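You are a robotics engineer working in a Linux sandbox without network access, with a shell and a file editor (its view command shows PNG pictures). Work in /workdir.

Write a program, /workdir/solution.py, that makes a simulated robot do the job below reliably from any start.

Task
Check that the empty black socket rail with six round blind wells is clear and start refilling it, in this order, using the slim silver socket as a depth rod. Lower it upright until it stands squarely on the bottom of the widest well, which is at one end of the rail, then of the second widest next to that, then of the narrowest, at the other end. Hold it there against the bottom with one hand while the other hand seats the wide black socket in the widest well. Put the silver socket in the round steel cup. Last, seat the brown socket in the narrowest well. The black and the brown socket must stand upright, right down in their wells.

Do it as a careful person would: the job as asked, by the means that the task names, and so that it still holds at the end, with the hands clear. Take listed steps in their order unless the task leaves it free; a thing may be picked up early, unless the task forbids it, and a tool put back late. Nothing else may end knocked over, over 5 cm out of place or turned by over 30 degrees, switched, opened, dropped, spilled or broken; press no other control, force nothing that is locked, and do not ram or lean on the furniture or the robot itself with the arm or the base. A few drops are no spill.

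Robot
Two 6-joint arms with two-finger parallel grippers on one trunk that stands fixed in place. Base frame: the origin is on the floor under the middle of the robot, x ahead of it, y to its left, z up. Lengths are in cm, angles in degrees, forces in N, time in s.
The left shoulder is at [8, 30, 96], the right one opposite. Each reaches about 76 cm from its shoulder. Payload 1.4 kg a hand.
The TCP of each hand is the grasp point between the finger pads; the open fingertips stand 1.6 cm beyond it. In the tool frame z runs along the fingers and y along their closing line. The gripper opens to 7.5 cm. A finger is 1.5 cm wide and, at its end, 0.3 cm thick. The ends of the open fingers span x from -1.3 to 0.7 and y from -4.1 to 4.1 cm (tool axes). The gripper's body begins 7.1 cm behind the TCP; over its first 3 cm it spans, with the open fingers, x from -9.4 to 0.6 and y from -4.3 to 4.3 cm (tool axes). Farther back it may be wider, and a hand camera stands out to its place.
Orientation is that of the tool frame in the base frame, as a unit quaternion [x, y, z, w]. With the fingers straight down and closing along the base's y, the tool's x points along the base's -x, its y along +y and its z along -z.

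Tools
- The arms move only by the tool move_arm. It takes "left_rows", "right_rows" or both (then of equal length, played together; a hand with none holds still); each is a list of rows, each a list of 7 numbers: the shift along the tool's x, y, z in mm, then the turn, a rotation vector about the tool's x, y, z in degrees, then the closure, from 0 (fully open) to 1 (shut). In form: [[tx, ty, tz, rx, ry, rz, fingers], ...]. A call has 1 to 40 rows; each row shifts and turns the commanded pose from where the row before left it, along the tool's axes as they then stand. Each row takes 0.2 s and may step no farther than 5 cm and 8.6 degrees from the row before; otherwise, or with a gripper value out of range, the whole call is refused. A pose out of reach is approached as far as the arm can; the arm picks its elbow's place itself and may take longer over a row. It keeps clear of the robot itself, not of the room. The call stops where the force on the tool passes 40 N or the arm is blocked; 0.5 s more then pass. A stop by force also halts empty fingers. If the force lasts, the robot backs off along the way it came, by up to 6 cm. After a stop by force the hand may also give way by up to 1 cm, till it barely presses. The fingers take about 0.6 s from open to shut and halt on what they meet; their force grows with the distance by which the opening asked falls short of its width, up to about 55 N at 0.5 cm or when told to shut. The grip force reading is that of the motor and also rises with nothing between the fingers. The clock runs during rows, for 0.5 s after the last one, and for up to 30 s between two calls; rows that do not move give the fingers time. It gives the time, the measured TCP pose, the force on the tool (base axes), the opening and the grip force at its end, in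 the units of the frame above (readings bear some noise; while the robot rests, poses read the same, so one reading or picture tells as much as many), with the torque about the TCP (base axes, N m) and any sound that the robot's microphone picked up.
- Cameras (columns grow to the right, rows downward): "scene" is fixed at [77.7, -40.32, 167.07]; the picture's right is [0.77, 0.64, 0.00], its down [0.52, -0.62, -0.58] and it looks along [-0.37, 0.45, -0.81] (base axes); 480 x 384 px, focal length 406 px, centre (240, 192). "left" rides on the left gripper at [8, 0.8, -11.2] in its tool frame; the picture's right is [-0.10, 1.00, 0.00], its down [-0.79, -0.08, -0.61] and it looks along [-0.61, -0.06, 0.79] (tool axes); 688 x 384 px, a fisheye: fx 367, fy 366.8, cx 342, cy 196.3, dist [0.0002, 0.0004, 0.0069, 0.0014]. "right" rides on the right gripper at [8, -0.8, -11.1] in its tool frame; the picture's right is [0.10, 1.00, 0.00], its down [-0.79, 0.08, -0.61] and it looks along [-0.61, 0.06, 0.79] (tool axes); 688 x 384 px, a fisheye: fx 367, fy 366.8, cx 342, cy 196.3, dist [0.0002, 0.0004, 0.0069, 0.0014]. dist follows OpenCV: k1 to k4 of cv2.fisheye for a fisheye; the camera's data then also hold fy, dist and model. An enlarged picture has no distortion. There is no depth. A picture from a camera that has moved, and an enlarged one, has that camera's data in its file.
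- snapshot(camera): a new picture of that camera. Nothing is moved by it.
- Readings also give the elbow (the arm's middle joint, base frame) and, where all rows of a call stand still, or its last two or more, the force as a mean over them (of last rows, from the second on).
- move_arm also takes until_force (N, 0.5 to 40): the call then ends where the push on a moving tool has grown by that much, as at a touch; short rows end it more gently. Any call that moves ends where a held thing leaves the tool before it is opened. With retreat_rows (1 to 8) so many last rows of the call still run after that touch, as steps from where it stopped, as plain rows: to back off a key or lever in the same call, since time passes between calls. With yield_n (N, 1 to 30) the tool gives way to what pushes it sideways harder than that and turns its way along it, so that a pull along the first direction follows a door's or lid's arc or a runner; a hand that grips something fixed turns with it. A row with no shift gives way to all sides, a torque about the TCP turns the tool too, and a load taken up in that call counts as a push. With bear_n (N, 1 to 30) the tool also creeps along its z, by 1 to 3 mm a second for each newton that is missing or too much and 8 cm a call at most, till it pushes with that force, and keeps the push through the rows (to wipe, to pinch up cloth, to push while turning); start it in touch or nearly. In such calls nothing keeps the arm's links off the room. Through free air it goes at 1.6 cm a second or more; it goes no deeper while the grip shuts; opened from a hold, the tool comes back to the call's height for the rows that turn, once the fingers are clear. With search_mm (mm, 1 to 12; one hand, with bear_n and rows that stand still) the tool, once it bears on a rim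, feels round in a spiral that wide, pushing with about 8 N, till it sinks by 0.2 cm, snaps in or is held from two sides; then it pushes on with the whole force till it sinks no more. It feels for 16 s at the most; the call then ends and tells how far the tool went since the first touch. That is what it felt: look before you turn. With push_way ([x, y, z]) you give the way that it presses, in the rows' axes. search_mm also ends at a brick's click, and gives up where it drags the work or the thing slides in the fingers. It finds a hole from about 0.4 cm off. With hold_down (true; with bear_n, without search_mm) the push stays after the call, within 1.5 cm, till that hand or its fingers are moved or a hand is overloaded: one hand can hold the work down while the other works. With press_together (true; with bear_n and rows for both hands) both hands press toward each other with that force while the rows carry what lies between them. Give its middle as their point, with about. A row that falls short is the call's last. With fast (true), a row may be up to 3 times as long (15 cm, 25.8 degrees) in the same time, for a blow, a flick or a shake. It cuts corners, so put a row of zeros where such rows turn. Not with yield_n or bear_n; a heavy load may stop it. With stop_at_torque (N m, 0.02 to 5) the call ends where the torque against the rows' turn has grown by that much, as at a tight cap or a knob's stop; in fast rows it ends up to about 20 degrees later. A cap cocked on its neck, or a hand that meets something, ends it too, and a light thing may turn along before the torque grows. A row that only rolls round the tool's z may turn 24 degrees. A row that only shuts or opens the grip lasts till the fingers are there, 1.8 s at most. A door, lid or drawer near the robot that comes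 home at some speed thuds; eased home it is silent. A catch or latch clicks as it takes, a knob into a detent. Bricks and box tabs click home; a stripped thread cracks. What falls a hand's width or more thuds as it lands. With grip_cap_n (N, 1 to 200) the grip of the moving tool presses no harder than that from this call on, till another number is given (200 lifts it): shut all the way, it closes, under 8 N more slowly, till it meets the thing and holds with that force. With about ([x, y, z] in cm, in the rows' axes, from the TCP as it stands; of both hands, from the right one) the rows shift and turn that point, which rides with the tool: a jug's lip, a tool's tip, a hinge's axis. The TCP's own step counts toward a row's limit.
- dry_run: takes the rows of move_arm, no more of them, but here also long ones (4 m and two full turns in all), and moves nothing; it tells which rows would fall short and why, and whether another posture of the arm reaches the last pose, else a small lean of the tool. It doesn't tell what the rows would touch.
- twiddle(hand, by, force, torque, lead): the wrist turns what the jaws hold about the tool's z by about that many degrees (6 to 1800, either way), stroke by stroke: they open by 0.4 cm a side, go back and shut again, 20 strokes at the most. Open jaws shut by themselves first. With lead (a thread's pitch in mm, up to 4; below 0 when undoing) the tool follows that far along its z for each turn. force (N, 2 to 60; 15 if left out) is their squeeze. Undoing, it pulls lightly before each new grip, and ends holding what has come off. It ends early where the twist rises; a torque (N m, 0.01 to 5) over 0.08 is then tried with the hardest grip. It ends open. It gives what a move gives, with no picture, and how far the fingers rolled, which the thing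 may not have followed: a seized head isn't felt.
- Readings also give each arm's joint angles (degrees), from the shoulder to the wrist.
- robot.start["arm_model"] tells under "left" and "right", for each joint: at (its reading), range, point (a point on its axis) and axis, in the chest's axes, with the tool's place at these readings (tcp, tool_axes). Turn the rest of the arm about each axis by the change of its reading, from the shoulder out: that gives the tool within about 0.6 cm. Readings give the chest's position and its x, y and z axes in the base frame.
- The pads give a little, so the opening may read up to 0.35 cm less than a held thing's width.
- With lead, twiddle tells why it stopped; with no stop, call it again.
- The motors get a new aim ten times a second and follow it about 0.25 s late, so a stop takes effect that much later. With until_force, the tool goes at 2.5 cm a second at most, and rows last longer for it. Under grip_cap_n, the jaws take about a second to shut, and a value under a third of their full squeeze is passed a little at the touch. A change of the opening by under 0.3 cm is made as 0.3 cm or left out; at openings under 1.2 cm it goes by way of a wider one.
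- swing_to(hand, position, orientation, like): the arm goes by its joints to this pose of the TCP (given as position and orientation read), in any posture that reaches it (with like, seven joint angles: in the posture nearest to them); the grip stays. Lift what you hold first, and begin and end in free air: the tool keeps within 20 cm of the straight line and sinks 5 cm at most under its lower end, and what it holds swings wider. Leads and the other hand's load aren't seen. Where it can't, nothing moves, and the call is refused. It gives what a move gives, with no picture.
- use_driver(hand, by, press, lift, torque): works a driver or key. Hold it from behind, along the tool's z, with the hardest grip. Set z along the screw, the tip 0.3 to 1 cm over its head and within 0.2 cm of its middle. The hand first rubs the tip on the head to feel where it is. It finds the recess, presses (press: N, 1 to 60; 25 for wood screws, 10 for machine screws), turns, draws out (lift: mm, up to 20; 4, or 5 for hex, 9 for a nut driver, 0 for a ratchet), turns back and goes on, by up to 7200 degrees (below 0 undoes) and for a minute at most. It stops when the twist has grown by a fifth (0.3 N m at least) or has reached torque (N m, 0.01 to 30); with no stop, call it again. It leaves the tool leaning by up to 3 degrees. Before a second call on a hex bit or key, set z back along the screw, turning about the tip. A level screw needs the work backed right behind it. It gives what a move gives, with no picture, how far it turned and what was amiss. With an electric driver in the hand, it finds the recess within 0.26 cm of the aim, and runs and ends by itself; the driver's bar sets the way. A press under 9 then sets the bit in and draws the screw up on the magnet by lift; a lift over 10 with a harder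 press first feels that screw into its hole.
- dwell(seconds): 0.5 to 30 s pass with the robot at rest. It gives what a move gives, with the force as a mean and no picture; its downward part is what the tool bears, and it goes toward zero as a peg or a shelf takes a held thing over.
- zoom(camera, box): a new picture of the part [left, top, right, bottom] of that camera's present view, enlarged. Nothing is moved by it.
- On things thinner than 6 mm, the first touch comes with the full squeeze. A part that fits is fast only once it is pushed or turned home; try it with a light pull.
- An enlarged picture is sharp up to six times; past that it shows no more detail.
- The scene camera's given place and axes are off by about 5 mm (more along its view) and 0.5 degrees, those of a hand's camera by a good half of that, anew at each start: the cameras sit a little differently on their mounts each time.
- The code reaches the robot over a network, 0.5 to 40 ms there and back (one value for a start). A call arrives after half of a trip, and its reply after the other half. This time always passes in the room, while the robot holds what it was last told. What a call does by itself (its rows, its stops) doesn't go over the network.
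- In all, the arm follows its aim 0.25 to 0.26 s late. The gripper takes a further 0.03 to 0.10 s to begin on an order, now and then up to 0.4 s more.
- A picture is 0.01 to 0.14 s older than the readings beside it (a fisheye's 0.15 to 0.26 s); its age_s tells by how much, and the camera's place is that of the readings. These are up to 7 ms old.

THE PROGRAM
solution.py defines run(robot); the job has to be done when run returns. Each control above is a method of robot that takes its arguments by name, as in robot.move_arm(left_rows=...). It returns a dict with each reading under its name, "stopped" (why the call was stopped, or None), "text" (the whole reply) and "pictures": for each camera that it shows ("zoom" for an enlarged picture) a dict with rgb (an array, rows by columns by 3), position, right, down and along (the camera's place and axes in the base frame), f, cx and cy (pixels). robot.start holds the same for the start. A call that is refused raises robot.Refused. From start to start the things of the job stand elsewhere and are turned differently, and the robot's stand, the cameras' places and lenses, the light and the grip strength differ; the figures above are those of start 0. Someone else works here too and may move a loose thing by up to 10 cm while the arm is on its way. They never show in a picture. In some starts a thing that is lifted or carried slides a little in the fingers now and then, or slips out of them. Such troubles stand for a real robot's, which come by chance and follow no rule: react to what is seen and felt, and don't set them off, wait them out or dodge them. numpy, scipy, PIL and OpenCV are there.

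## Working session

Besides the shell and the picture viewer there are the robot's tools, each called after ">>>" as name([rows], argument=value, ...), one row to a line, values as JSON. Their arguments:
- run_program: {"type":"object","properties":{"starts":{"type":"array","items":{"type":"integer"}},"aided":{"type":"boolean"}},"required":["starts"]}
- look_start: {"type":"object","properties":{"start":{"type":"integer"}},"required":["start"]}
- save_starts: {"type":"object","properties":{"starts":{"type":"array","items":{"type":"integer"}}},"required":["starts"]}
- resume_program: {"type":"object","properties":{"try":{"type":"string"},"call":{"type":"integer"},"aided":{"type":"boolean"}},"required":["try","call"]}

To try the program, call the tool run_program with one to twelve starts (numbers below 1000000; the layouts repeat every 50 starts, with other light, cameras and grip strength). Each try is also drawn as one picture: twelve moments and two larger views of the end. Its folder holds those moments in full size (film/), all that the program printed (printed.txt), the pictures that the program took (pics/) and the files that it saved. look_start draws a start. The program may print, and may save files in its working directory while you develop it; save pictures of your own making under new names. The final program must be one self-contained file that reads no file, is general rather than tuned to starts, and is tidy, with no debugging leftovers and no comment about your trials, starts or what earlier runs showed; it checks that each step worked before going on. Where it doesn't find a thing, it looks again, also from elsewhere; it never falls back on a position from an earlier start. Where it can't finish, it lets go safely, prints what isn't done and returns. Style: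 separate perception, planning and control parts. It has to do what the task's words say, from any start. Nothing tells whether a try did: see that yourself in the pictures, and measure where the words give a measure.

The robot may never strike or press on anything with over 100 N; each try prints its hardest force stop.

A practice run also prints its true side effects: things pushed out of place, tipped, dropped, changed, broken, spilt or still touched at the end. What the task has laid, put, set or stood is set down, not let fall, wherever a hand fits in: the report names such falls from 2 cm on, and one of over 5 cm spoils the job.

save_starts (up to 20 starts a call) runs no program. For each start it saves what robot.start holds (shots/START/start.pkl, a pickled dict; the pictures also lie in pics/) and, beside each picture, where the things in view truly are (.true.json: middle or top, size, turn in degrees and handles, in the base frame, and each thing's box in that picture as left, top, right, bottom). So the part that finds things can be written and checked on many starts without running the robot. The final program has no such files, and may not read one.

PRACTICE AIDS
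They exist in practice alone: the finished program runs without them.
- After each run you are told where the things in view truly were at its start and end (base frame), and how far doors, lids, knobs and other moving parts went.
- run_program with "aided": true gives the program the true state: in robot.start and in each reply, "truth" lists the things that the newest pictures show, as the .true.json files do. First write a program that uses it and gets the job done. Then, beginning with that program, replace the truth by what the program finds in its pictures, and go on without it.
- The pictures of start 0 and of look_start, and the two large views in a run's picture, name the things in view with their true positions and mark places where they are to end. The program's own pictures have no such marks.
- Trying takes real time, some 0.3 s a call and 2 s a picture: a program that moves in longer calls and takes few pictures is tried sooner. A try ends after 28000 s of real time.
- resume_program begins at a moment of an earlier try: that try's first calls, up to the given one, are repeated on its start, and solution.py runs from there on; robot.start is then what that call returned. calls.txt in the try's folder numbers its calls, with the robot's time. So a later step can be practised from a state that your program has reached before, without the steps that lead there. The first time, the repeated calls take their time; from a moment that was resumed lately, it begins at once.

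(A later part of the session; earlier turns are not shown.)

>>> run_program(starts=[3,5,6,8,10,11,12,13,17,27], aided=true)

```text
start 3: the program ran to its end; ended at 405 s after 419 calls; force stops 0; side effects: none; picture: runs/016_start3/film.png
truly, at the start (base frame, cm): deep socket middle [41.9, -1.5, 88.5], turned 161.0 degrees; 21 mm well of the 14 to 21 mm rail top [62.0, 1.9, 86.4], turned -120.0 degrees; 19 mm well of the 14 to 21 mm rail top [60.2, -1.2, 86.4], turned -120.0 degrees; 14 mm well of the 14 to 21 mm rail top [53.8, -12.3, 86.4], turned -120.0 degrees; impact socket middle [39.1, 3.1, 87.5], turned -121.0 degrees; steel parts cup middle [54.6, -34.6, 88.5], turned 76.0 degrees; wrench socket middle [55.4, -22.2, 88.0], turned -141.0 degrees; box of staples middle [41.5, 31.0, 87.7], turned -80.0 degrees; angle iron middle [39.5, -41.3, 87.5], turned -90.0 degrees; grinder switch middle [46.1, 51.0, 89.6], turned to -0.0 degrees (shut 0.0, open 50.0); wire wheel middle [53.0, 39.5, 98.5], turned to 0.0 degrees (shut 0.0, open 360.0); tape measure middle [53.9, -51.8, 89.5], turned -50.0 degrees; socket rail middle [58.0, -5.0, 87.1], turned -120.0 degrees; grinding wheel middle [53.0, 62.5, 98.5], turned to 0.0 degrees (shut 0.0, open 360.0)
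truly, at the end (base frame, cm): deep socket middle [54.6, -34.5, 88.8], turned 139.0 degrees; 21 mm well of the 14 to 21 mm rail top [61.5, 2.3, 86.4], turned -118.0 degrees; 19 mm well of the 14 to 21 mm rail top [59.8, -0.9, 86.4], turned -118.0 degrees; 14 mm well of the 14 to 21 mm rail top [53.9, -12.3, 86.4], turned -118.0 degrees; impact socket middle [61.5, 2.4, 87.9], turned -138.0 degrees; steel parts cup middle [54.6, -34.6, 88.5], turned 76.0 degrees; wrench socket middle [53.9, -12.2, 88.4], turned -123.0 degrees; wire wheel eye shield middle [43.4, 39.5, 107.3], turned to -0.0 degrees (shut 0.0, open 70.0); box of staples middle [41.5, 31.0, 87.7], turned -80.0 degrees; angle iron middle [39.5, -41.3, 87.5], turned -90.0 degrees; wire wheel middle [53.0, 39.5, 98.5], turned to 0.0 degrees (shut 0.0, open 360.0); grinder switch middle [46.1, 51.0, 89.6], turned to -0.0 degrees (shut 0.0, open 50.0); tape measure middle [53.9, -51.8, 89.5], turned -50.0 degrees; socket rail middle [57.8, -4.8, 87.1], turned -118.0 degrees; grinding wheel middle [53.0, 62.5, 98.5], turned to 0.0 degrees (shut 0.0, open 360.0)
truly, parts that move: grinder switch turns from 0 (shut) to 50 (open) degrees: -0 at the start, -0 to -0 on the way, -0 at the end; wire wheel turns from 0 (shut) to 360 (open) degrees: 0 at the start, 0 to 0 on the way, 0 at the end; grinding wheel turns from 0 (shut) to 360 (open) degrees: 0 at the start, 0 to 0 on the way, 0 at the end; wire wheel eye shield turns from 0 (shut) to 70 (open) degrees: -0 at the start, -0 to -0 on the way, -0 at the end
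168 the black socket is not where it was
205 the left arm stopped: stopped in row 6 (left hand): the held thing left the tool; the commanded pose is now the measured one

start 5: the program ran to its end; ended at 359 s after 351 calls; force stops 0; side effects: none; picture: runs/016_start5/film.png
truly, at the start (base frame, cm): deep socket middle [44.1, 1.2, 88.5], turned -72.0 degrees; 21 mm well of the 14 to 21 mm rail top [62.0, 6.9, 86.4], turned -120.0 degrees; 19 mm well of the 14 to 21 mm rail top [60.2, 3.8, 86.4], turned -120.0 degrees; 14 mm well of the 14 to 21 mm rail top [53.8, -7.3, 86.4], turned -120.0 degrees; impact socket middle [60.7, 22.8, 87.5], turned 148.0 degrees; steel parts cup middle [73.5, -19.0, 88.5], turned -148.0 degrees; wrench socket middle [60.0, -20.3, 88.0], turned 156.0 degrees; angle iron middle [39.5, -36.3, 87.5], turned -90.0 degrees; box of staples middle [41.5, 36.0, 87.7], turned -80.0 degrees; wire wheel eye shield middle [43.4, 44.5, 107.3], turned to -0.0 degrees (shut 0.0, open 70.0); wire wheel middle [53.0, 44.5, 98.5], turned to 0.0 degrees (shut 0.0, open 360.0); tape measure middle [53.9, -46.8, 89.5], turned -50.0 degrees; grinder switch middle [46.1, 56.0, 89.6], turned to -0.0 degrees (shut 0.0, open 50.0); socket rail middle [58.0, 0.0, 87.1], turned -120.0 degrees; grinding wheel middle [53.0, 67.5, 98.5], turned to 0.0 degrees (shut 0.0, open 360.0)
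truly, at the end (base frame, cm): deep socket middle [73.2, -19.3, 88.8], turned -90.0 degrees; 21 mm well of the 14 to 21 mm rail top [62.1, 6.9, 86.4], turned -120.0 degrees; 19 mm well of the 14 to 21 mm rail top [60.3, 3.8, 86.4], turned -120.0 degrees; 14 mm well of the 14 to 21 mm rail top [53.8, -7.3, 86.4], turned -120.0 degrees; impact socket middle [62.3, 6.9, 87.9], turned 132.0 degrees; steel parts cup middle [73.5, -19.0, 88.5], turned -148.0 degrees; wrench socket middle [53.8, -7.5, 88.4], turned 171.0 degrees; box of staples middle [41.5, 36.0, 87.7], turned -80.0 degrees; wire wheel eye shield middle [43.4, 44.5, 107.3], turned to -0.0 degrees (shut 0.0, open 70.0); angle iron middle [39.5, -36.3, 87.5], turned -90.0 degrees; wire wheel middle [53.0, 44.5, 98.5], turned to 0.0 degrees (shut 0.0, open 360.0); tape measure middle [53.9, -46.8, 89.5], turned -50.0 degrees; grinder switch middle [46.1, 56.0, 89.6], turned to -0.0 degrees (shut 0.0, open 50.0); socket rail middle [58.1, 0.0, 87.1], turned -120.0 degrees; grinding wheel middle [53.0, 67.5, 98.5], turned to 0.0 degrees (shut 0.0, open 360.0)
truly, parts that move: wire wheel eye shield turns from 0 (shut) to 70 (open) degrees: -0 at the start, -0 to -0 on the way, -0 at the end; wire wheel turns from 0 (shut) to 360 (open) degrees: 0 at the start, 0 to 0 on the way, 0 at the end; grinder switch turns from 0 (shut) to 50 (open) degrees: -0 at the start, -0 to -0 on the way, -0 at the end; grinding wheel turns from 0 (shut) to 360 (open) degrees: 0 at the start, 0 to 0 on the way, 0 at the end

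start 6: the program ran to its end; ended at 0 s after 0 calls; force stops 0; side effects: none; picture: runs/016_start6/film.png
truly, at the start (base frame, cm): deep socket middle [38.1, -5.8, 88.5], turned 86.0 degrees; 21 mm well of the 14 to 21 mm rail top [57.0, 6.9, 86.4], turned -120.0 degrees; 19 mm well of the 14 to 21 mm rail top [55.2, 3.8, 86.4], turned -120.0 degrees; 14 mm well of the 14 to 21 mm rail top [48.8, -7.3, 86.4], turned -120.0 degrees; impact socket middle [38.8, 21.6, 87.5], turned 58.0 degrees; steel parts cup middle [58.5, -26.4, 88.5], turned 26.0 degrees; wrench socket middle [41.6, -16.0, 88.0], turned 5.0 degrees; angle iron middle [34.5, -36.3, 87.5], turned -90.0 degrees; box of staples middle [36.5, 36.0, 87.7], turned -80.0 degrees; wire wheel middle [48.0, 44.5, 98.5], turned to 0.0 degrees (shut 0.0, open 360.0); tape measure middle [48.9, -46.8, 89.5], turned -50.0 degrees; bench grinder cord middle [75.1, 36.2, 90.0]; socket rail middle [53.0, 0.0, 87.1], turned -120.0 degrees; ratchet strap middle [76.4, -36.9, 89.5], turned -60.0 degrees; grinding wheel middle [48.0, 67.5, 98.5], turned to 0.0 degrees (shut 0.0, open 360.0); grinding wheel eye shield middle [38.4, 67.5, 107.3], turned to -0.0 degrees (shut 0.0, open 70.0)
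truly, at the end (base frame, cm): deep socket middle [38.1, -5.8, 88.5], turned 86.0 degrees; 21 mm well of the 14 to 21 mm rail top [57.0, 6.9, 86.4], turned -120.0 degrees; 19 mm well of the 14 to 21 mm rail top [55.2, 3.8, 86.4], turned -120.0 degrees; 14 mm well of the 14 to 21 mm rail top [48.8, -7.3, 86.4], turned -120.0 degrees; impact socket middle [38.8, 21.6, 87.5], turned 58.0 degrees; steel parts cup middle [58.5, -26.4, 88.5], turned 26.0 degrees; wrench socket middle [41.6, -16.0, 88.0], turned 5.0 degrees; angle iron middle [34.5, -36.3, 87.5], turned -90.0 degrees; box of staples middle [36.5, 36.0, 87.7], turned -80.0 degrees; wire wheel middle [48.0, 44.5, 98.5], turned to 0.0 degrees (shut 0.0, open 360.0); tape measure middle [48.9, -46.8, 89.5], turned -50.0 degrees; bench grinder cord middle [75.1, 36.2, 90.0]; socket rail middle [53.0, 0.0, 87.1], turned -120.0 degrees; ratchet strap middle [76.4, -36.9, 89.5], turned -60.0 degrees; grinding wheel middle [48.0, 67.5, 98.5], turned to 0.0 degrees (shut 0.0, open 360.0); grinding wheel eye shield middle [38.4, 67.5, 107.3], turned to -0.0 degrees (shut 0.0, open 70.0)
truly, parts that move: wire wheel turns from 0 (shut) to 360 (open) degrees: 0 at the start, 0 to 0 on the way, 0 at the end; grinding wheel turns from 0 (shut) to 360 (open) degrees: 0 at the start, 0 to 0 on the way, 0 at the end; grinding wheel eye shield turns from 0 (shut) to 70 (open) degrees: -0 at the start, -0 to -0 on the way, -0 at the end
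0 ^^^^^^^^^^^^^^^^^^^^^^^^^^^^^^^^
  File "solution.py", line 1255, in f
    try: r = g(self, *a, **k); return r
             ~^^^^^^^^^^^^^^^
  File "solution.py", line 791, in settle
    raise Mishap(f"the {self.side} hand can't reach that far")
<run_path>.Mishap: the left hand can't reach that far

start 8: the program ran to its end; ended at 2 s after 1 calls; force stops 0; side effects: none; picture: runs/016_start8/film.png
truly, at the start (base frame, cm): deep socket middle [46.2, -1.1, 88.5], turned 115.0 degrees; 21 mm well of the 14 to 21 mm rail top [67.0, 6.9, 86.4], turned -120.0 degrees; 19 mm well of the 14 to 21 mm rail top [65.2, 3.8, 86.4], turned -120.0 degrees; 14 mm well of the 14 to 21 mm rail top [58.8, -7.3, 86.4], turned -120.0 degrees; impact socket middle [55.4, 15.8, 87.5], turned 115.0 degrees; steel parts cup middle [78.0, -21.4, 88.5], turned 70.0 degrees; wrench socket middle [51.9, -27.3, 88.0], turned -74.0 degrees; angle iron middle [44.5, -36.3, 87.5], turned -90.0 degrees; box of staples middle [46.8, 35.9, 87.7], turned -79.0 degrees; wire wheel eye shield middle [48.4, 44.5, 107.3], turned to -0.0 degrees (shut 0.0, open 70.0); wire wheel middle [58.0, 44.5, 98.5], turned to 0.0 degrees (shut 0.0, open 360.0); tape measure middle [58.9, -46.8, 89.5], turned -50.0 degrees; grinder switch middle [51.1, 56.0, 89.6], turned to -0.0 degrees (shut 0.0, open 50.0); socket rail middle [63.0, 0.0, 87.1], turned -120.0 degrees
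truly, at the end (base frame, cm): deep socket middle [46.2, -1.1, 88.5], turned 115.0 degrees; 21 mm well of the 14 to 21 mm rail top [67.0, 6.9, 86.4], turned -120.0 degrees; 19 mm well of the 14 to 21 mm rail top [65.2, 3.8, 86.4], turned -120.0 degrees; 14 mm well of the 14 to 21 mm rail top [58.8, -7.3, 86.4], turned -120.0 degrees; impact socket middle [55.4, 15.8, 87.5], turned 115.0 degrees; steel parts cup middle [78.0, -21.4, 88.5], turned 70.0 degrees; wrench socket middle [51.9, -27.3, 88.0], turned -74.0 degrees; angle iron middle [44.5, -36.3, 87.5], turned -90.0 degrees; box of staples middle [46.8, 35.9, 87.7], turned -79.0 degrees; wire wheel eye shield middle [48.4, 44.5, 107.3], turned to -0.0 degrees (shut 0.0, open 70.0); wire wheel middle [58.0, 44.5, 98.5], turned to 0.0 degrees (shut 0.0, open 360.0); tape measure middle [58.9, -46.8, 89.5], turned -50.0 degrees; grinder switch middle [51.1, 56.0, 89.6], turned to -0.0 degrees (shut 0.0, open 50.0); socket rail middle [63.0, 0.0, 87.1], turned -120.0 degrees
truly, parts that move: wire wheel eye shield turns from 0 (shut) to 70 (open) degrees: -0 at the start, -0 to -0 on the way, -0 at the end; wire wheel turns from 0 (shut) to 360 (open) degrees: 0 at the start, 0 to 0 on the way, 0 at the end; grinder switch turns from 0 (shut) to 50 (open) degrees: -0 at the start, -0 to -0 on the way, -0 at the end
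1 ^^^^^^^^^^^^^^^^^^^^^^^^^^^^^^^
  File "solution.py", line 1255, in f
    try: r = g(self, *a, **k); return r
             ~^^^^^^^^^^^^^^^
  File "solution.py", line 791, in settle
    raise Mishap(f"the {self.side} hand can't reach that far")
<run_path>.Mishap: the right hand can't reach that far

start 10: the program ran to its end; ended at 330 s after 327 calls; force stops 0; side effects: none; picture: runs/016_start10/film.png
truly, at the start (base frame, cm): deep socket middle [48.7, 7.5, 88.5], turned -48.0 degrees; 21 mm well of the 14 to 21 mm rail top [67.0, 11.9, 86.4], turned -120.0 degrees; 19 mm well of the 14 to 21 mm rail top [65.2, 8.8, 86.4], turned -120.0 degrees; 14 mm well of the 14 to 21 mm rail top [58.8, -2.3, 86.4], turned -120.0 degrees; impact socket middle [44.8, 13.7, 87.5], turned -144.0 degrees; steel parts cup middle [64.9, -16.6, 88.5], turned -121.0 degrees; wrench socket middle [44.9, 0.8, 88.0], turned 14.0 degrees; angle iron middle [44.5, -31.3, 87.5], turned -90.0 degrees; box of staples middle [46.5, 41.0, 87.7], turned -80.0 degrees; tape measure middle [58.9, -41.8, 89.5], turned -50.0 degrees; wire wheel eye shield middle [48.4, 49.5, 107.3], turned to -0.0 degrees (shut 0.0, open 70.0); wire wheel middle [58.0, 49.5, 98.5], turned to 0.0 degrees (shut 0.0, open 360.0); grinder switch middle [51.1, 61.0, 89.6], turned to -0.0 degrees (shut 0.0, open 50.0); socket rail middle [63.0, 5.0, 87.1], turned -120.0 degrees
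truly, at the end (base frame, cm): deep socket middle [65.0, -16.6, 88.8], turned -73.0 degrees; 21 mm well of the 14 to 21 mm rail top [67.1, 11.8, 86.4], turned -120.0 degrees; 19 mm well of the 14 to 21 mm rail top [65.3, 8.7, 86.4], turned -120.0 degrees; 14 mm well of the 14 to 21 mm rail top [58.8, -2.4, 86.4], turned -120.0 degrees; impact socket middle [67.3, 11.9, 87.9], turned -137.0 degrees; steel parts cup middle [64.9, -16.6, 88.5], turned -121.0 degrees; wrench socket middle [59.0, -2.5, 88.4], turned 1.0 degrees; angle iron middle [44.5, -31.3, 87.5], turned -90.0 degrees; box of staples middle [46.5, 41.0, 87.7], turned -80.0 degrees; wire wheel eye shield middle [48.4, 49.5, 107.3], turned to -0.0 degrees (shut 0.0, open 70.0); tape measure middle [58.9, -41.8, 89.5], turned -50.0 degrees; wire wheel middle [58.0, 49.5, 98.5], turned to 0.0 degrees (shut 0.0, open 360.0); grinder switch middle [51.1, 61.0, 89.6], turned to -0.0 degrees (shut 0.0, open 50.0); socket rail middle [63.1, 4.9, 87.1], turned -120.0 degrees
truly, parts that move: wire wheel eye shield turns from 0 (shut) to 70 (open) degrees: -0 at the start, -0 to -0 on the way, -0 at the end; wire wheel turns from 0 (shut) to 360 (open) degrees: 0 at the start, 0 to 0 on the way, 0 at the end; grinder switch turns from 0 (shut) to 50 (open) degrees: -0 at the start, -0 to -0 on the way, -0 at the end; grinding wheel eye shield turns from 0 (shut) to 70 (open) degrees: -0 at the start, -0 to -0 on the way, -0 at the end

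start 11: the program ran to its end; ended at 333 s after 336 calls; force stops 0; side effects: none; picture: runs/016_start11/film.png
truly, at the start (base frame, cm): deep socket middle [51.5, -1.9, 88.5], turned -4.0 degrees; 21 mm well of the 14 to 21 mm rail top [67.0, 6.9, 86.4], turned -120.0 degrees; 19 mm well of the 14 to 21 mm rail top [65.2, 3.8, 86.4], turned -120.0 degrees; 14 mm well of the 14 to 21 mm rail top [58.8, -7.3, 86.4], turned -120.0 degrees; impact socket middle [47.9, 15.8, 87.5], turned -179.0 degrees; steel parts cup middle [71.1, -19.0, 88.5], turned 162.0 degrees; wrench socket middle [50.0, -22.1, 88.0], turned 70.0 degrees; angle iron middle [44.5, -36.3, 87.5], turned -90.0 degrees; box of staples middle [46.5, 36.0, 87.7], turned -80.0 degrees; wire wheel eye shield middle [48.4, 44.5, 107.3], turned to -0.0 degrees (shut 0.0, open 70.0); wire wheel middle [58.0, 44.5, 98.5], turned to 0.0 degrees (shut 0.0, open 360.0); tape measure middle [58.9, -46.8, 89.5], turned -50.0 degrees; grinder switch middle [51.1, 56.0, 89.6], turned to -0.0 degrees (shut 0.0, open 50.0); socket rail middle [63.0, 0.0, 87.1], turned -120.0 degrees
truly, at the end (base frame, cm): deep socket middle [71.1, -19.2, 88.8], turned -27.0 degrees; 21 mm well of the 14 to 21 mm rail top [67.2, 6.8, 86.4], turned -121.0 degrees; 19 mm well of the 14 to 21 mm rail top [65.4, 3.6, 86.4], turned -121.0 degrees; 14 mm well of the 14 to 21 mm rail top [58.8, -7.4, 86.4], turned -121.0 degrees; impact socket middle [67.1, 6.8, 87.9], turned -179.0 degrees; steel parts cup middle [71.1, -19.0, 88.5], turned 162.0 degrees; wrench socket middle [58.7, -7.4, 88.4], turned 82.0 degrees; angle iron middle [44.5, -36.3, 87.5], turned -90.0 degrees; box of staples middle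 [46.5, 36.0, 87.7], turned -80.0 degrees; wire wheel eye shield middle [48.4, 44.5, 107.3], turned to -0.0 degrees (shut 0.0, open 70.0); wire wheel middle [58.0, 44.5, 98.5], turned to 0.0 degrees (shut 0.0, open 360.0); grinder switch middle [51.1, 56.0, 89.6], turned to -0.0 degrees (shut 0.0, open 50.0); tape measure middle [58.9, -46.8, 89.5], turned -50.0 degrees
truly, parts that move: wire wheel eye shield turns from 0 (shut) to 70 (open) degrees: -0 at the start, -0 to -0 on the way, -0 at the end; wire wheel turns from 0 (shut) to 360 (open) degrees: 0 at the start, 0 to 0 on the way, 0 at the end; grinder switch turns from 0 (shut) to 50 (open) degrees: -0 at the start, -0 to -0 on the way, -0 at the end
22 the silver socket is not where it was

start 12: the program ran to its end; ended at 287 s after 347 calls; force stops 0; side effects: rail i s8 is still touched; picture: runs/016_start12/film.png
truly, at the start (base frame, cm): deep socket middle [40.6, 5.9, 88.5], turned 15.0 degrees; 21 mm well of the 14 to 21 mm rail top [62.0, 16.9, 86.4], turned -120.0 degrees; 19 mm well of the 14 to 21 mm rail top [60.2, 13.8, 86.4], turned -120.0 degrees; 14 mm well of the 14 to 21 mm rail top [53.8, 2.7, 86.4], turned -120.0 degrees; impact socket middle [40.2, 17.6, 87.5], turned -78.0 degrees; steel parts cup middle [63.3, -23.0, 88.5], turned 92.0 degrees; wrench socket middle [51.2, -18.0, 88.0], turned 108.0 degrees; angle iron middle [39.5, -26.3, 87.5], turned -90.0 degrees; box of staples middle [41.5, 46.0, 87.7], turned -80.0 degrees; tape measure middle [53.9, -36.8, 89.5], turned -50.0 degrees; socket rail middle [58.0, 10.0, 87.1], turned -120.0 degrees; wire wheel middle [53.0, 54.5, 98.5], turned to 0.0 degrees (shut 0.0, open 360.0); wire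 wheel eye shield middle [43.4, 54.5, 107.3], turned to -0.0 degrees (shut 0.0, open 70.0); bench grinder cord middle [80.1, 46.2, 90.0]
truly, at the end (base frame, cm): deep socket middle [54.1, 3.1, 88.9], turned 0.0 degrees; 21 mm well of the 14 to 21 mm rail top [62.1, 17.0, 86.4], turned -120.0 degrees; 19 mm well of the 14 to 21 mm rail top [60.3, 13.8, 86.4], turned -120.0 degrees; 14 mm well of the 14 to 21 mm rail top [53.9, 2.7, 86.4], turned -120.0 degrees; impact socket middle [40.3, 17.5, 87.5], turned -79.0 degrees; steel parts cup middle [63.3, -23.0, 88.5], turned 92.0 degrees; wrench socket middle [51.2, -18.0, 88.0], turned 108.0 degrees; socket rail middle [58.1, 10.0, 87.1], turned -120.0 degrees; wire wheel eye shield middle [43.4, 54.5, 107.3], turned to -0.0 degrees (shut 0.0, open 70.0); box of staples middle [41.5, 46.0, 87.7], turned -80.0 degrees; angle iron middle [39.5, -26.3, 87.5], turned -90.0 degrees; wire wheel middle [53.0, 54.5, 98.5], turned to 0.0 degrees (shut 0.0, open 360.0); grinder switch middle [46.1, 66.0, 89.6], turned to -0.0 degrees (shut 0.0, open 50.0); grinding wheel eye shield middle [43.4, 77.5, 107.3], turned to -0.0 degrees (shut 0.0, open 70.0); tape measure middle [53.9, -36.8, 89.5], turned -50.0 degrees; ratchet strap middle [81.4, -26.9, 89.5], turned -60.0 degrees
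truly, parts that move: wire wheel turns from 0 (shut) to 360 (open) degrees: 0 at the start, 0 to 0 on the way, 0 at the end; wire wheel eye shield turns from 0 (shut) to 70 (open) degrees: -0 at the start, -0 to -0 on the way, -0 at the end; grinding wheel eye shield turns from 0 (shut) to 70 (open) degrees: -0 at the start, -0 to -0 on the way, -0 at the end; grinding wheel turns from 0 (shut) to 360 (open) degrees: 0 at the start, 0 to 0 on the way, 0 at the end; grinder switch turns from 0 (shut) to 50 (open) degrees: -0 at the start, -0 to -0 on the way, -0 at the end
189 the black socket is not in the left hand
230 not to be seen: black socket
269 not to be seen: black socket
308 not to be seen: black socket
347 not to be seen: black socket
347 ^^^^^^^
  File "solution.py", line 1192, in attempt
    self.look_round([hand], needed)
    ~~~~~~~~~~~~~~~^^^^^^^^^^^^^^^^
  File "solution.py", line 1142, in look_round
    raise Mishap("not to be seen: " + ", ".join(shape.name for shape in unseen))
<run_path>.Mishap: not to be seen: black socket

start 13: the program ran to its end; ended at 304 s after 348 calls; force stops 0; side effects: chest rail s21 on the floor; rail i s8 is still touched; picture: runs/016_start13/film.png
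truly, at the start (base frame, cm): deep socket middle [37.8, -9.9, 88.5], turned 110.0 degrees; 21 mm well of the 14 to 21 mm rail top [62.0, 1.9, 86.4], turned -120.0 degrees; 19 mm well of the 14 to 21 mm rail top [60.2, -1.2, 86.4], turned -120.0 degrees; 14 mm well of the 14 to 21 mm rail top [53.8, -12.3, 86.4], turned -120.0 degrees; impact socket middle [38.1, 14.8, 87.5], turned 126.0 degrees; steel parts cup middle [67.5, -22.0, 88.5], turned -7.0 degrees; wrench socket middle [41.4, -15.0, 88.0], turned -77.0 degrees; box of staples middle [41.5, 31.0, 87.7], turned -80.0 degrees; angle iron middle [39.5, -41.3, 87.5], turned -90.0 degrees; wire wheel eye shield middle [43.4, 39.5, 107.3], turned to -0.0 degrees (shut 0.0, open 70.0); grinder switch middle [46.1, 51.0, 89.6], turned to -0.0 degrees (shut 0.0, open 50.0); wire wheel middle [53.0, 39.5, 98.5], turned to 0.0 degrees (shut 0.0, open 360.0); tape measure middle [53.9, -51.8, 89.5], turned -50.0 degrees; socket rail middle [58.0, -5.0, 87.1], turned -120.0 degrees; grinding wheel middle [53.0, 62.5, 98.5], turned to 0.0 degrees (shut 0.0, open 360.0)
truly, at the end (base frame, cm): deep socket middle [54.3, -12.3, 88.9], turned 95.0 degrees; 21 mm well of the 14 to 21 mm rail top [62.2, 1.9, 86.4], turned -120.0 degrees; 19 mm well of the 14 to 21 mm rail top [60.4, -1.2, 86.4], turned -120.0 degrees; 14 mm well of the 14 to 21 mm rail top [53.9, -12.3, 86.4], turned -120.0 degrees; impact socket middle [66.2, 141.8, 1.5], turned 8.0 degrees; steel parts cup middle [67.5, -22.0, 88.5], turned -7.0 degrees; wrench socket middle [41.4, -15.0, 88.0], turned -77.0 degrees; socket rail middle [58.2, -5.0, 87.1], turned -120.0 degrees; wire wheel eye shield middle [43.4, 39.5, 107.3], turned to -0.0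 degrees (shut 0.0, open 70.0); grinding wheel eye shield middle [43.4, 62.5, 107.3], turned to -0.0 degrees (shut 0.0, open 70.0); grinder switch middle [46.1, 51.0, 89.6], turned to -0.0 degrees (shut 0.0, open 50.0); box of staples middle [41.5, 31.0, 87.7], turned -80.0 degrees; angle iron middle [39.5, -41.3, 87.5], turned -90.0 degrees; wire wheel middle [53.0, 39.5, 98.5], turned to 0.0 degrees (shut 0.0, open 360.0); grinding wheel middle [53.0, 62.5, 98.5], turned to 0.0 degrees (shut 0.0, open 360.0); tape measure middle [53.9, -51.8, 89.5], turned -50.0 degrees
truly, parts that move: wire wheel eye shield turns from 0 (shut) to 70 (open) degrees: -0 at the start, -0 to -0 on the way, -0 at the end; grinder switch turns from 0 (shut) to 50 (open) degrees: -0 at the start, -0 to -0 on the way, -0 at the end; wire wheel turns from 0 (shut) to 360 (open) degrees: 0 at the start, 0 to 0 on the way, 0 at the end; grinding wheel turns from 0 (shut) to 360 (open) degrees: 0 at the start, 0 to 0 on the way, 0 at the end; grinding wheel eye shield turns from 0 (shut) to 70 (open) degrees: -0 at the start, -0 to -0 on the way, -0 at the end
203 the left arm stopped: stopped in row 3 (left hand): the held thing left the tool; the commanded pose is now the measured one
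240 not to be seen: black socket
276 not to be seen: black socket
312 not to be seen: black socket
348 not to be seen: black socket
348 ^^^^^^^
  File "solution.py", line 1192, in attempt
    self.look_round([hand], needed)
    ~~~~~~~~~~~~~~~^^^^^^^^^^^^^^^^
  File "solution.py", line 1142, in look_round
    raise Mishap("not to be seen: " + ", ".join(shape.name for shape in unseen))
<run_path>.Mishap: not to be seen: black socket

start 17: the program ran to its end; ended at 332 s after 336 calls; force stops 0; side effects: none; picture: runs/016_start17/film.png
truly, at the start (base frame, cm): deep socket middle [47.0, -13.1, 88.5], turned -118.0 degrees; 21 mm well of the 14 to 21 mm rail top [67.0, 1.9, 86.4], turned -120.0 degrees; 19 mm well of the 14 to 21 mm rail top [65.2, -1.2, 86.4], turned -120.0 degrees; 14 mm well of the 14 to 21 mm rail top [58.8, -12.3, 86.4], turned -120.0 degrees; impact socket middle [58.6, 8.3, 87.5], turned -163.0 degrees; steel parts cup middle [67.2, -22.7, 88.5], turned 0.0 degrees; wrench socket middle [50.2, -28.6, 88.0], turned 53.0 degrees; angle iron middle [44.5, -41.3, 87.5], turned -90.0 degrees; box of staples middle [46.5, 31.0, 87.7], turned -80.0 degrees; wire wheel eye shield middle [48.4, 39.5, 107.3], turned to -0.0 degrees (shut 0.0, open 70.0); grinder switch middle [51.1, 51.0, 89.6], turned to -0.0 degrees (shut 0.0, open 50.0); tape measure middle [58.9, -51.8, 89.5], turned -50.0 degrees; wire wheel middle [58.0, 39.5, 98.5], turned to 0.0 degrees (shut 0.0, open 360.0); socket rail middle [63.0, -5.0, 87.1], turned -120.0 degrees; grinding wheel middle [58.0, 62.5, 98.5], turned to 0.0 degrees (shut 0.0, open 360.0)
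truly, at the end (base frame, cm): deep socket middle [68.1, -22.7, 88.8], turned -139.0 degrees; 21 mm well of the 14 to 21 mm rail top [67.7, 1.5, 86.4], turned -122.0 degrees; 19 mm well of the 14 to 21 mm rail top [65.7, -1.6, 86.4], turned -122.0 degrees; 14 mm well of the 14 to 21 mm rail top [58.9, -12.4, 86.4], turned -122.0 degrees; impact socket middle [67.8, 1.4, 87.9], turned -154.0 degrees; steel parts cup middle [67.2, -22.7, 88.5], turned 0.0 degrees; wrench socket middle [58.8, -12.6, 88.4], turned 69.0 degrees; wire wheel eye shield middle [48.4, 39.5, 107.3], turned to -0.0 degrees (shut 0.0, open 70.0); box of staples middle [46.5, 31.0, 87.7], turned -80.0 degrees; angle iron middle [44.5, -41.3, 87.5], turned -90.0 degrees; wire wheel middle [58.0, 39.5, 98.5], turned to 0.0 degrees (shut 0.0, open 360.0); grinder switch middle [51.1, 51.0, 89.6], turned to -0.0 degrees (shut 0.0, open 50.0); tape measure middle [58.9, -51.8, 89.5], turned -50.0 degrees; grinding wheel middle [58.0, 62.5, 98.5], turned to 0.0 degrees (shut 0.0, open 360.0); socket rail middle [63.4, -5.3, 87.1], turned -122.0 degrees
truly, parts that move: wire wheel eye shield turns from 0 (shut) to 70 (open) degrees: -0 at the start, -0 to -0 on the way, -0 at the end; grinder switch turns from 0 (shut) to 50 (open) degrees: -0 at the start, -0 to -0 on the way, -0 at the end; wire wheel turns from 0 (shut) to 360 (open) degrees: 0 at the start, 0 to 0 on the way, 0 at the end; grinding wheel turns from 0 (shut) to 360 (open) degrees: 0 at the start, 0 to 0 on the way, 0 at the end

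start 27: the program ran to its end; ended at 364 s after 354 calls; force stops 0; side effects: none; picture: runs/016_start27/film.png
truly, at the start (base frame, cm): deep socket middle [50.6, 7.9, 88.5], turned -124.0 degrees; 21 mm well of the 14 to 21 mm rail top [72.0, 16.9, 86.4], turned -120.0 degrees; 19 mm well of the 14 to 21 mm rail top [70.2, 13.8, 86.4], turned -120.0 degrees; 14 mm well of the 14 to 21 mm rail top [63.8, 2.7, 86.4], turned -120.0 degrees; impact socket middle [52.4, 26.6, 87.5], turned -138.0 degrees; steel parts cup middle [66.5, -23.9, 88.5], turned 85.0 degrees; wrench socket middle [61.5, -4.7, 88.0], turned 120.0 degrees; angle iron middle [49.5, -26.3, 87.5], turned -90.0 degrees; box of staples middle [51.5, 46.0, 87.7], turned -80.0 degrees; tape measure middle [63.9, -36.8, 89.5], turned -50.0 degrees; wire wheel eye shield middle [53.4, 54.5, 107.3], turned to -0.0 degrees (shut 0.0, open 70.0); socket rail middle [68.0, 10.0, 87.1], turned -120.0 degrees; wire wheel middle [63.0, 54.5, 98.5], turned to 0.0 degrees (shut 0.0, open 360.0); grinder switch middle [56.1, 66.0, 89.6], turned to -0.0 degrees (shut 0.0, open 50.0)
truly, at the end (base frame, cm): deep socket middle [66.6, -24.0, 88.8], turned -120.0 degrees; 21 mm well of the 14 to 21 mm rail top [72.2, 16.8, 86.4], turned -120.0 degrees; 19 mm well of the 14 to 21 mm rail top [70.4, 13.7, 86.4], turned -120.0 degrees; 14 mm well of the 14 to 21 mm rail top [63.9, 2.6, 86.4], turned -120.0 degrees; impact socket middle [72.3, 16.9, 87.9], turned -149.0 degrees; steel parts cup middle [66.5, -23.9, 88.5], turned 85.0 degrees; wrench socket middle [63.8, 2.5, 88.4], turned 136.0 degrees; angle iron middle [49.5, -26.3, 87.5], turned -90.0 degrees; box of staples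 middle [51.5, 46.0, 87.7], turned -80.0 degrees; wire wheel eye shield middle [53.4, 54.5, 107.3], turned to -0.0 degrees (shut 0.0, open 70.0); tape measure middle [63.9, -36.8, 89.5], turned -50.0 degrees; wire wheel middle [63.0, 54.5, 98.5], turned to 0.0 degrees (shut 0.0, open 360.0)
truly, parts that move: wire wheel eye shield turns from 0 (shut) to 70 (open) degrees: -0 at the start, -0 to -0 on the way, -0 at the end; wire wheel turns from 0 (shut) to 360 (open) degrees: 0 at the start, 0 to 0 on the way, 0 at the end; grinder switch turns from 0 (shut) to 50 (open) degrees: -0 at the start, -0 to -0 on the way, -0 at the end
```

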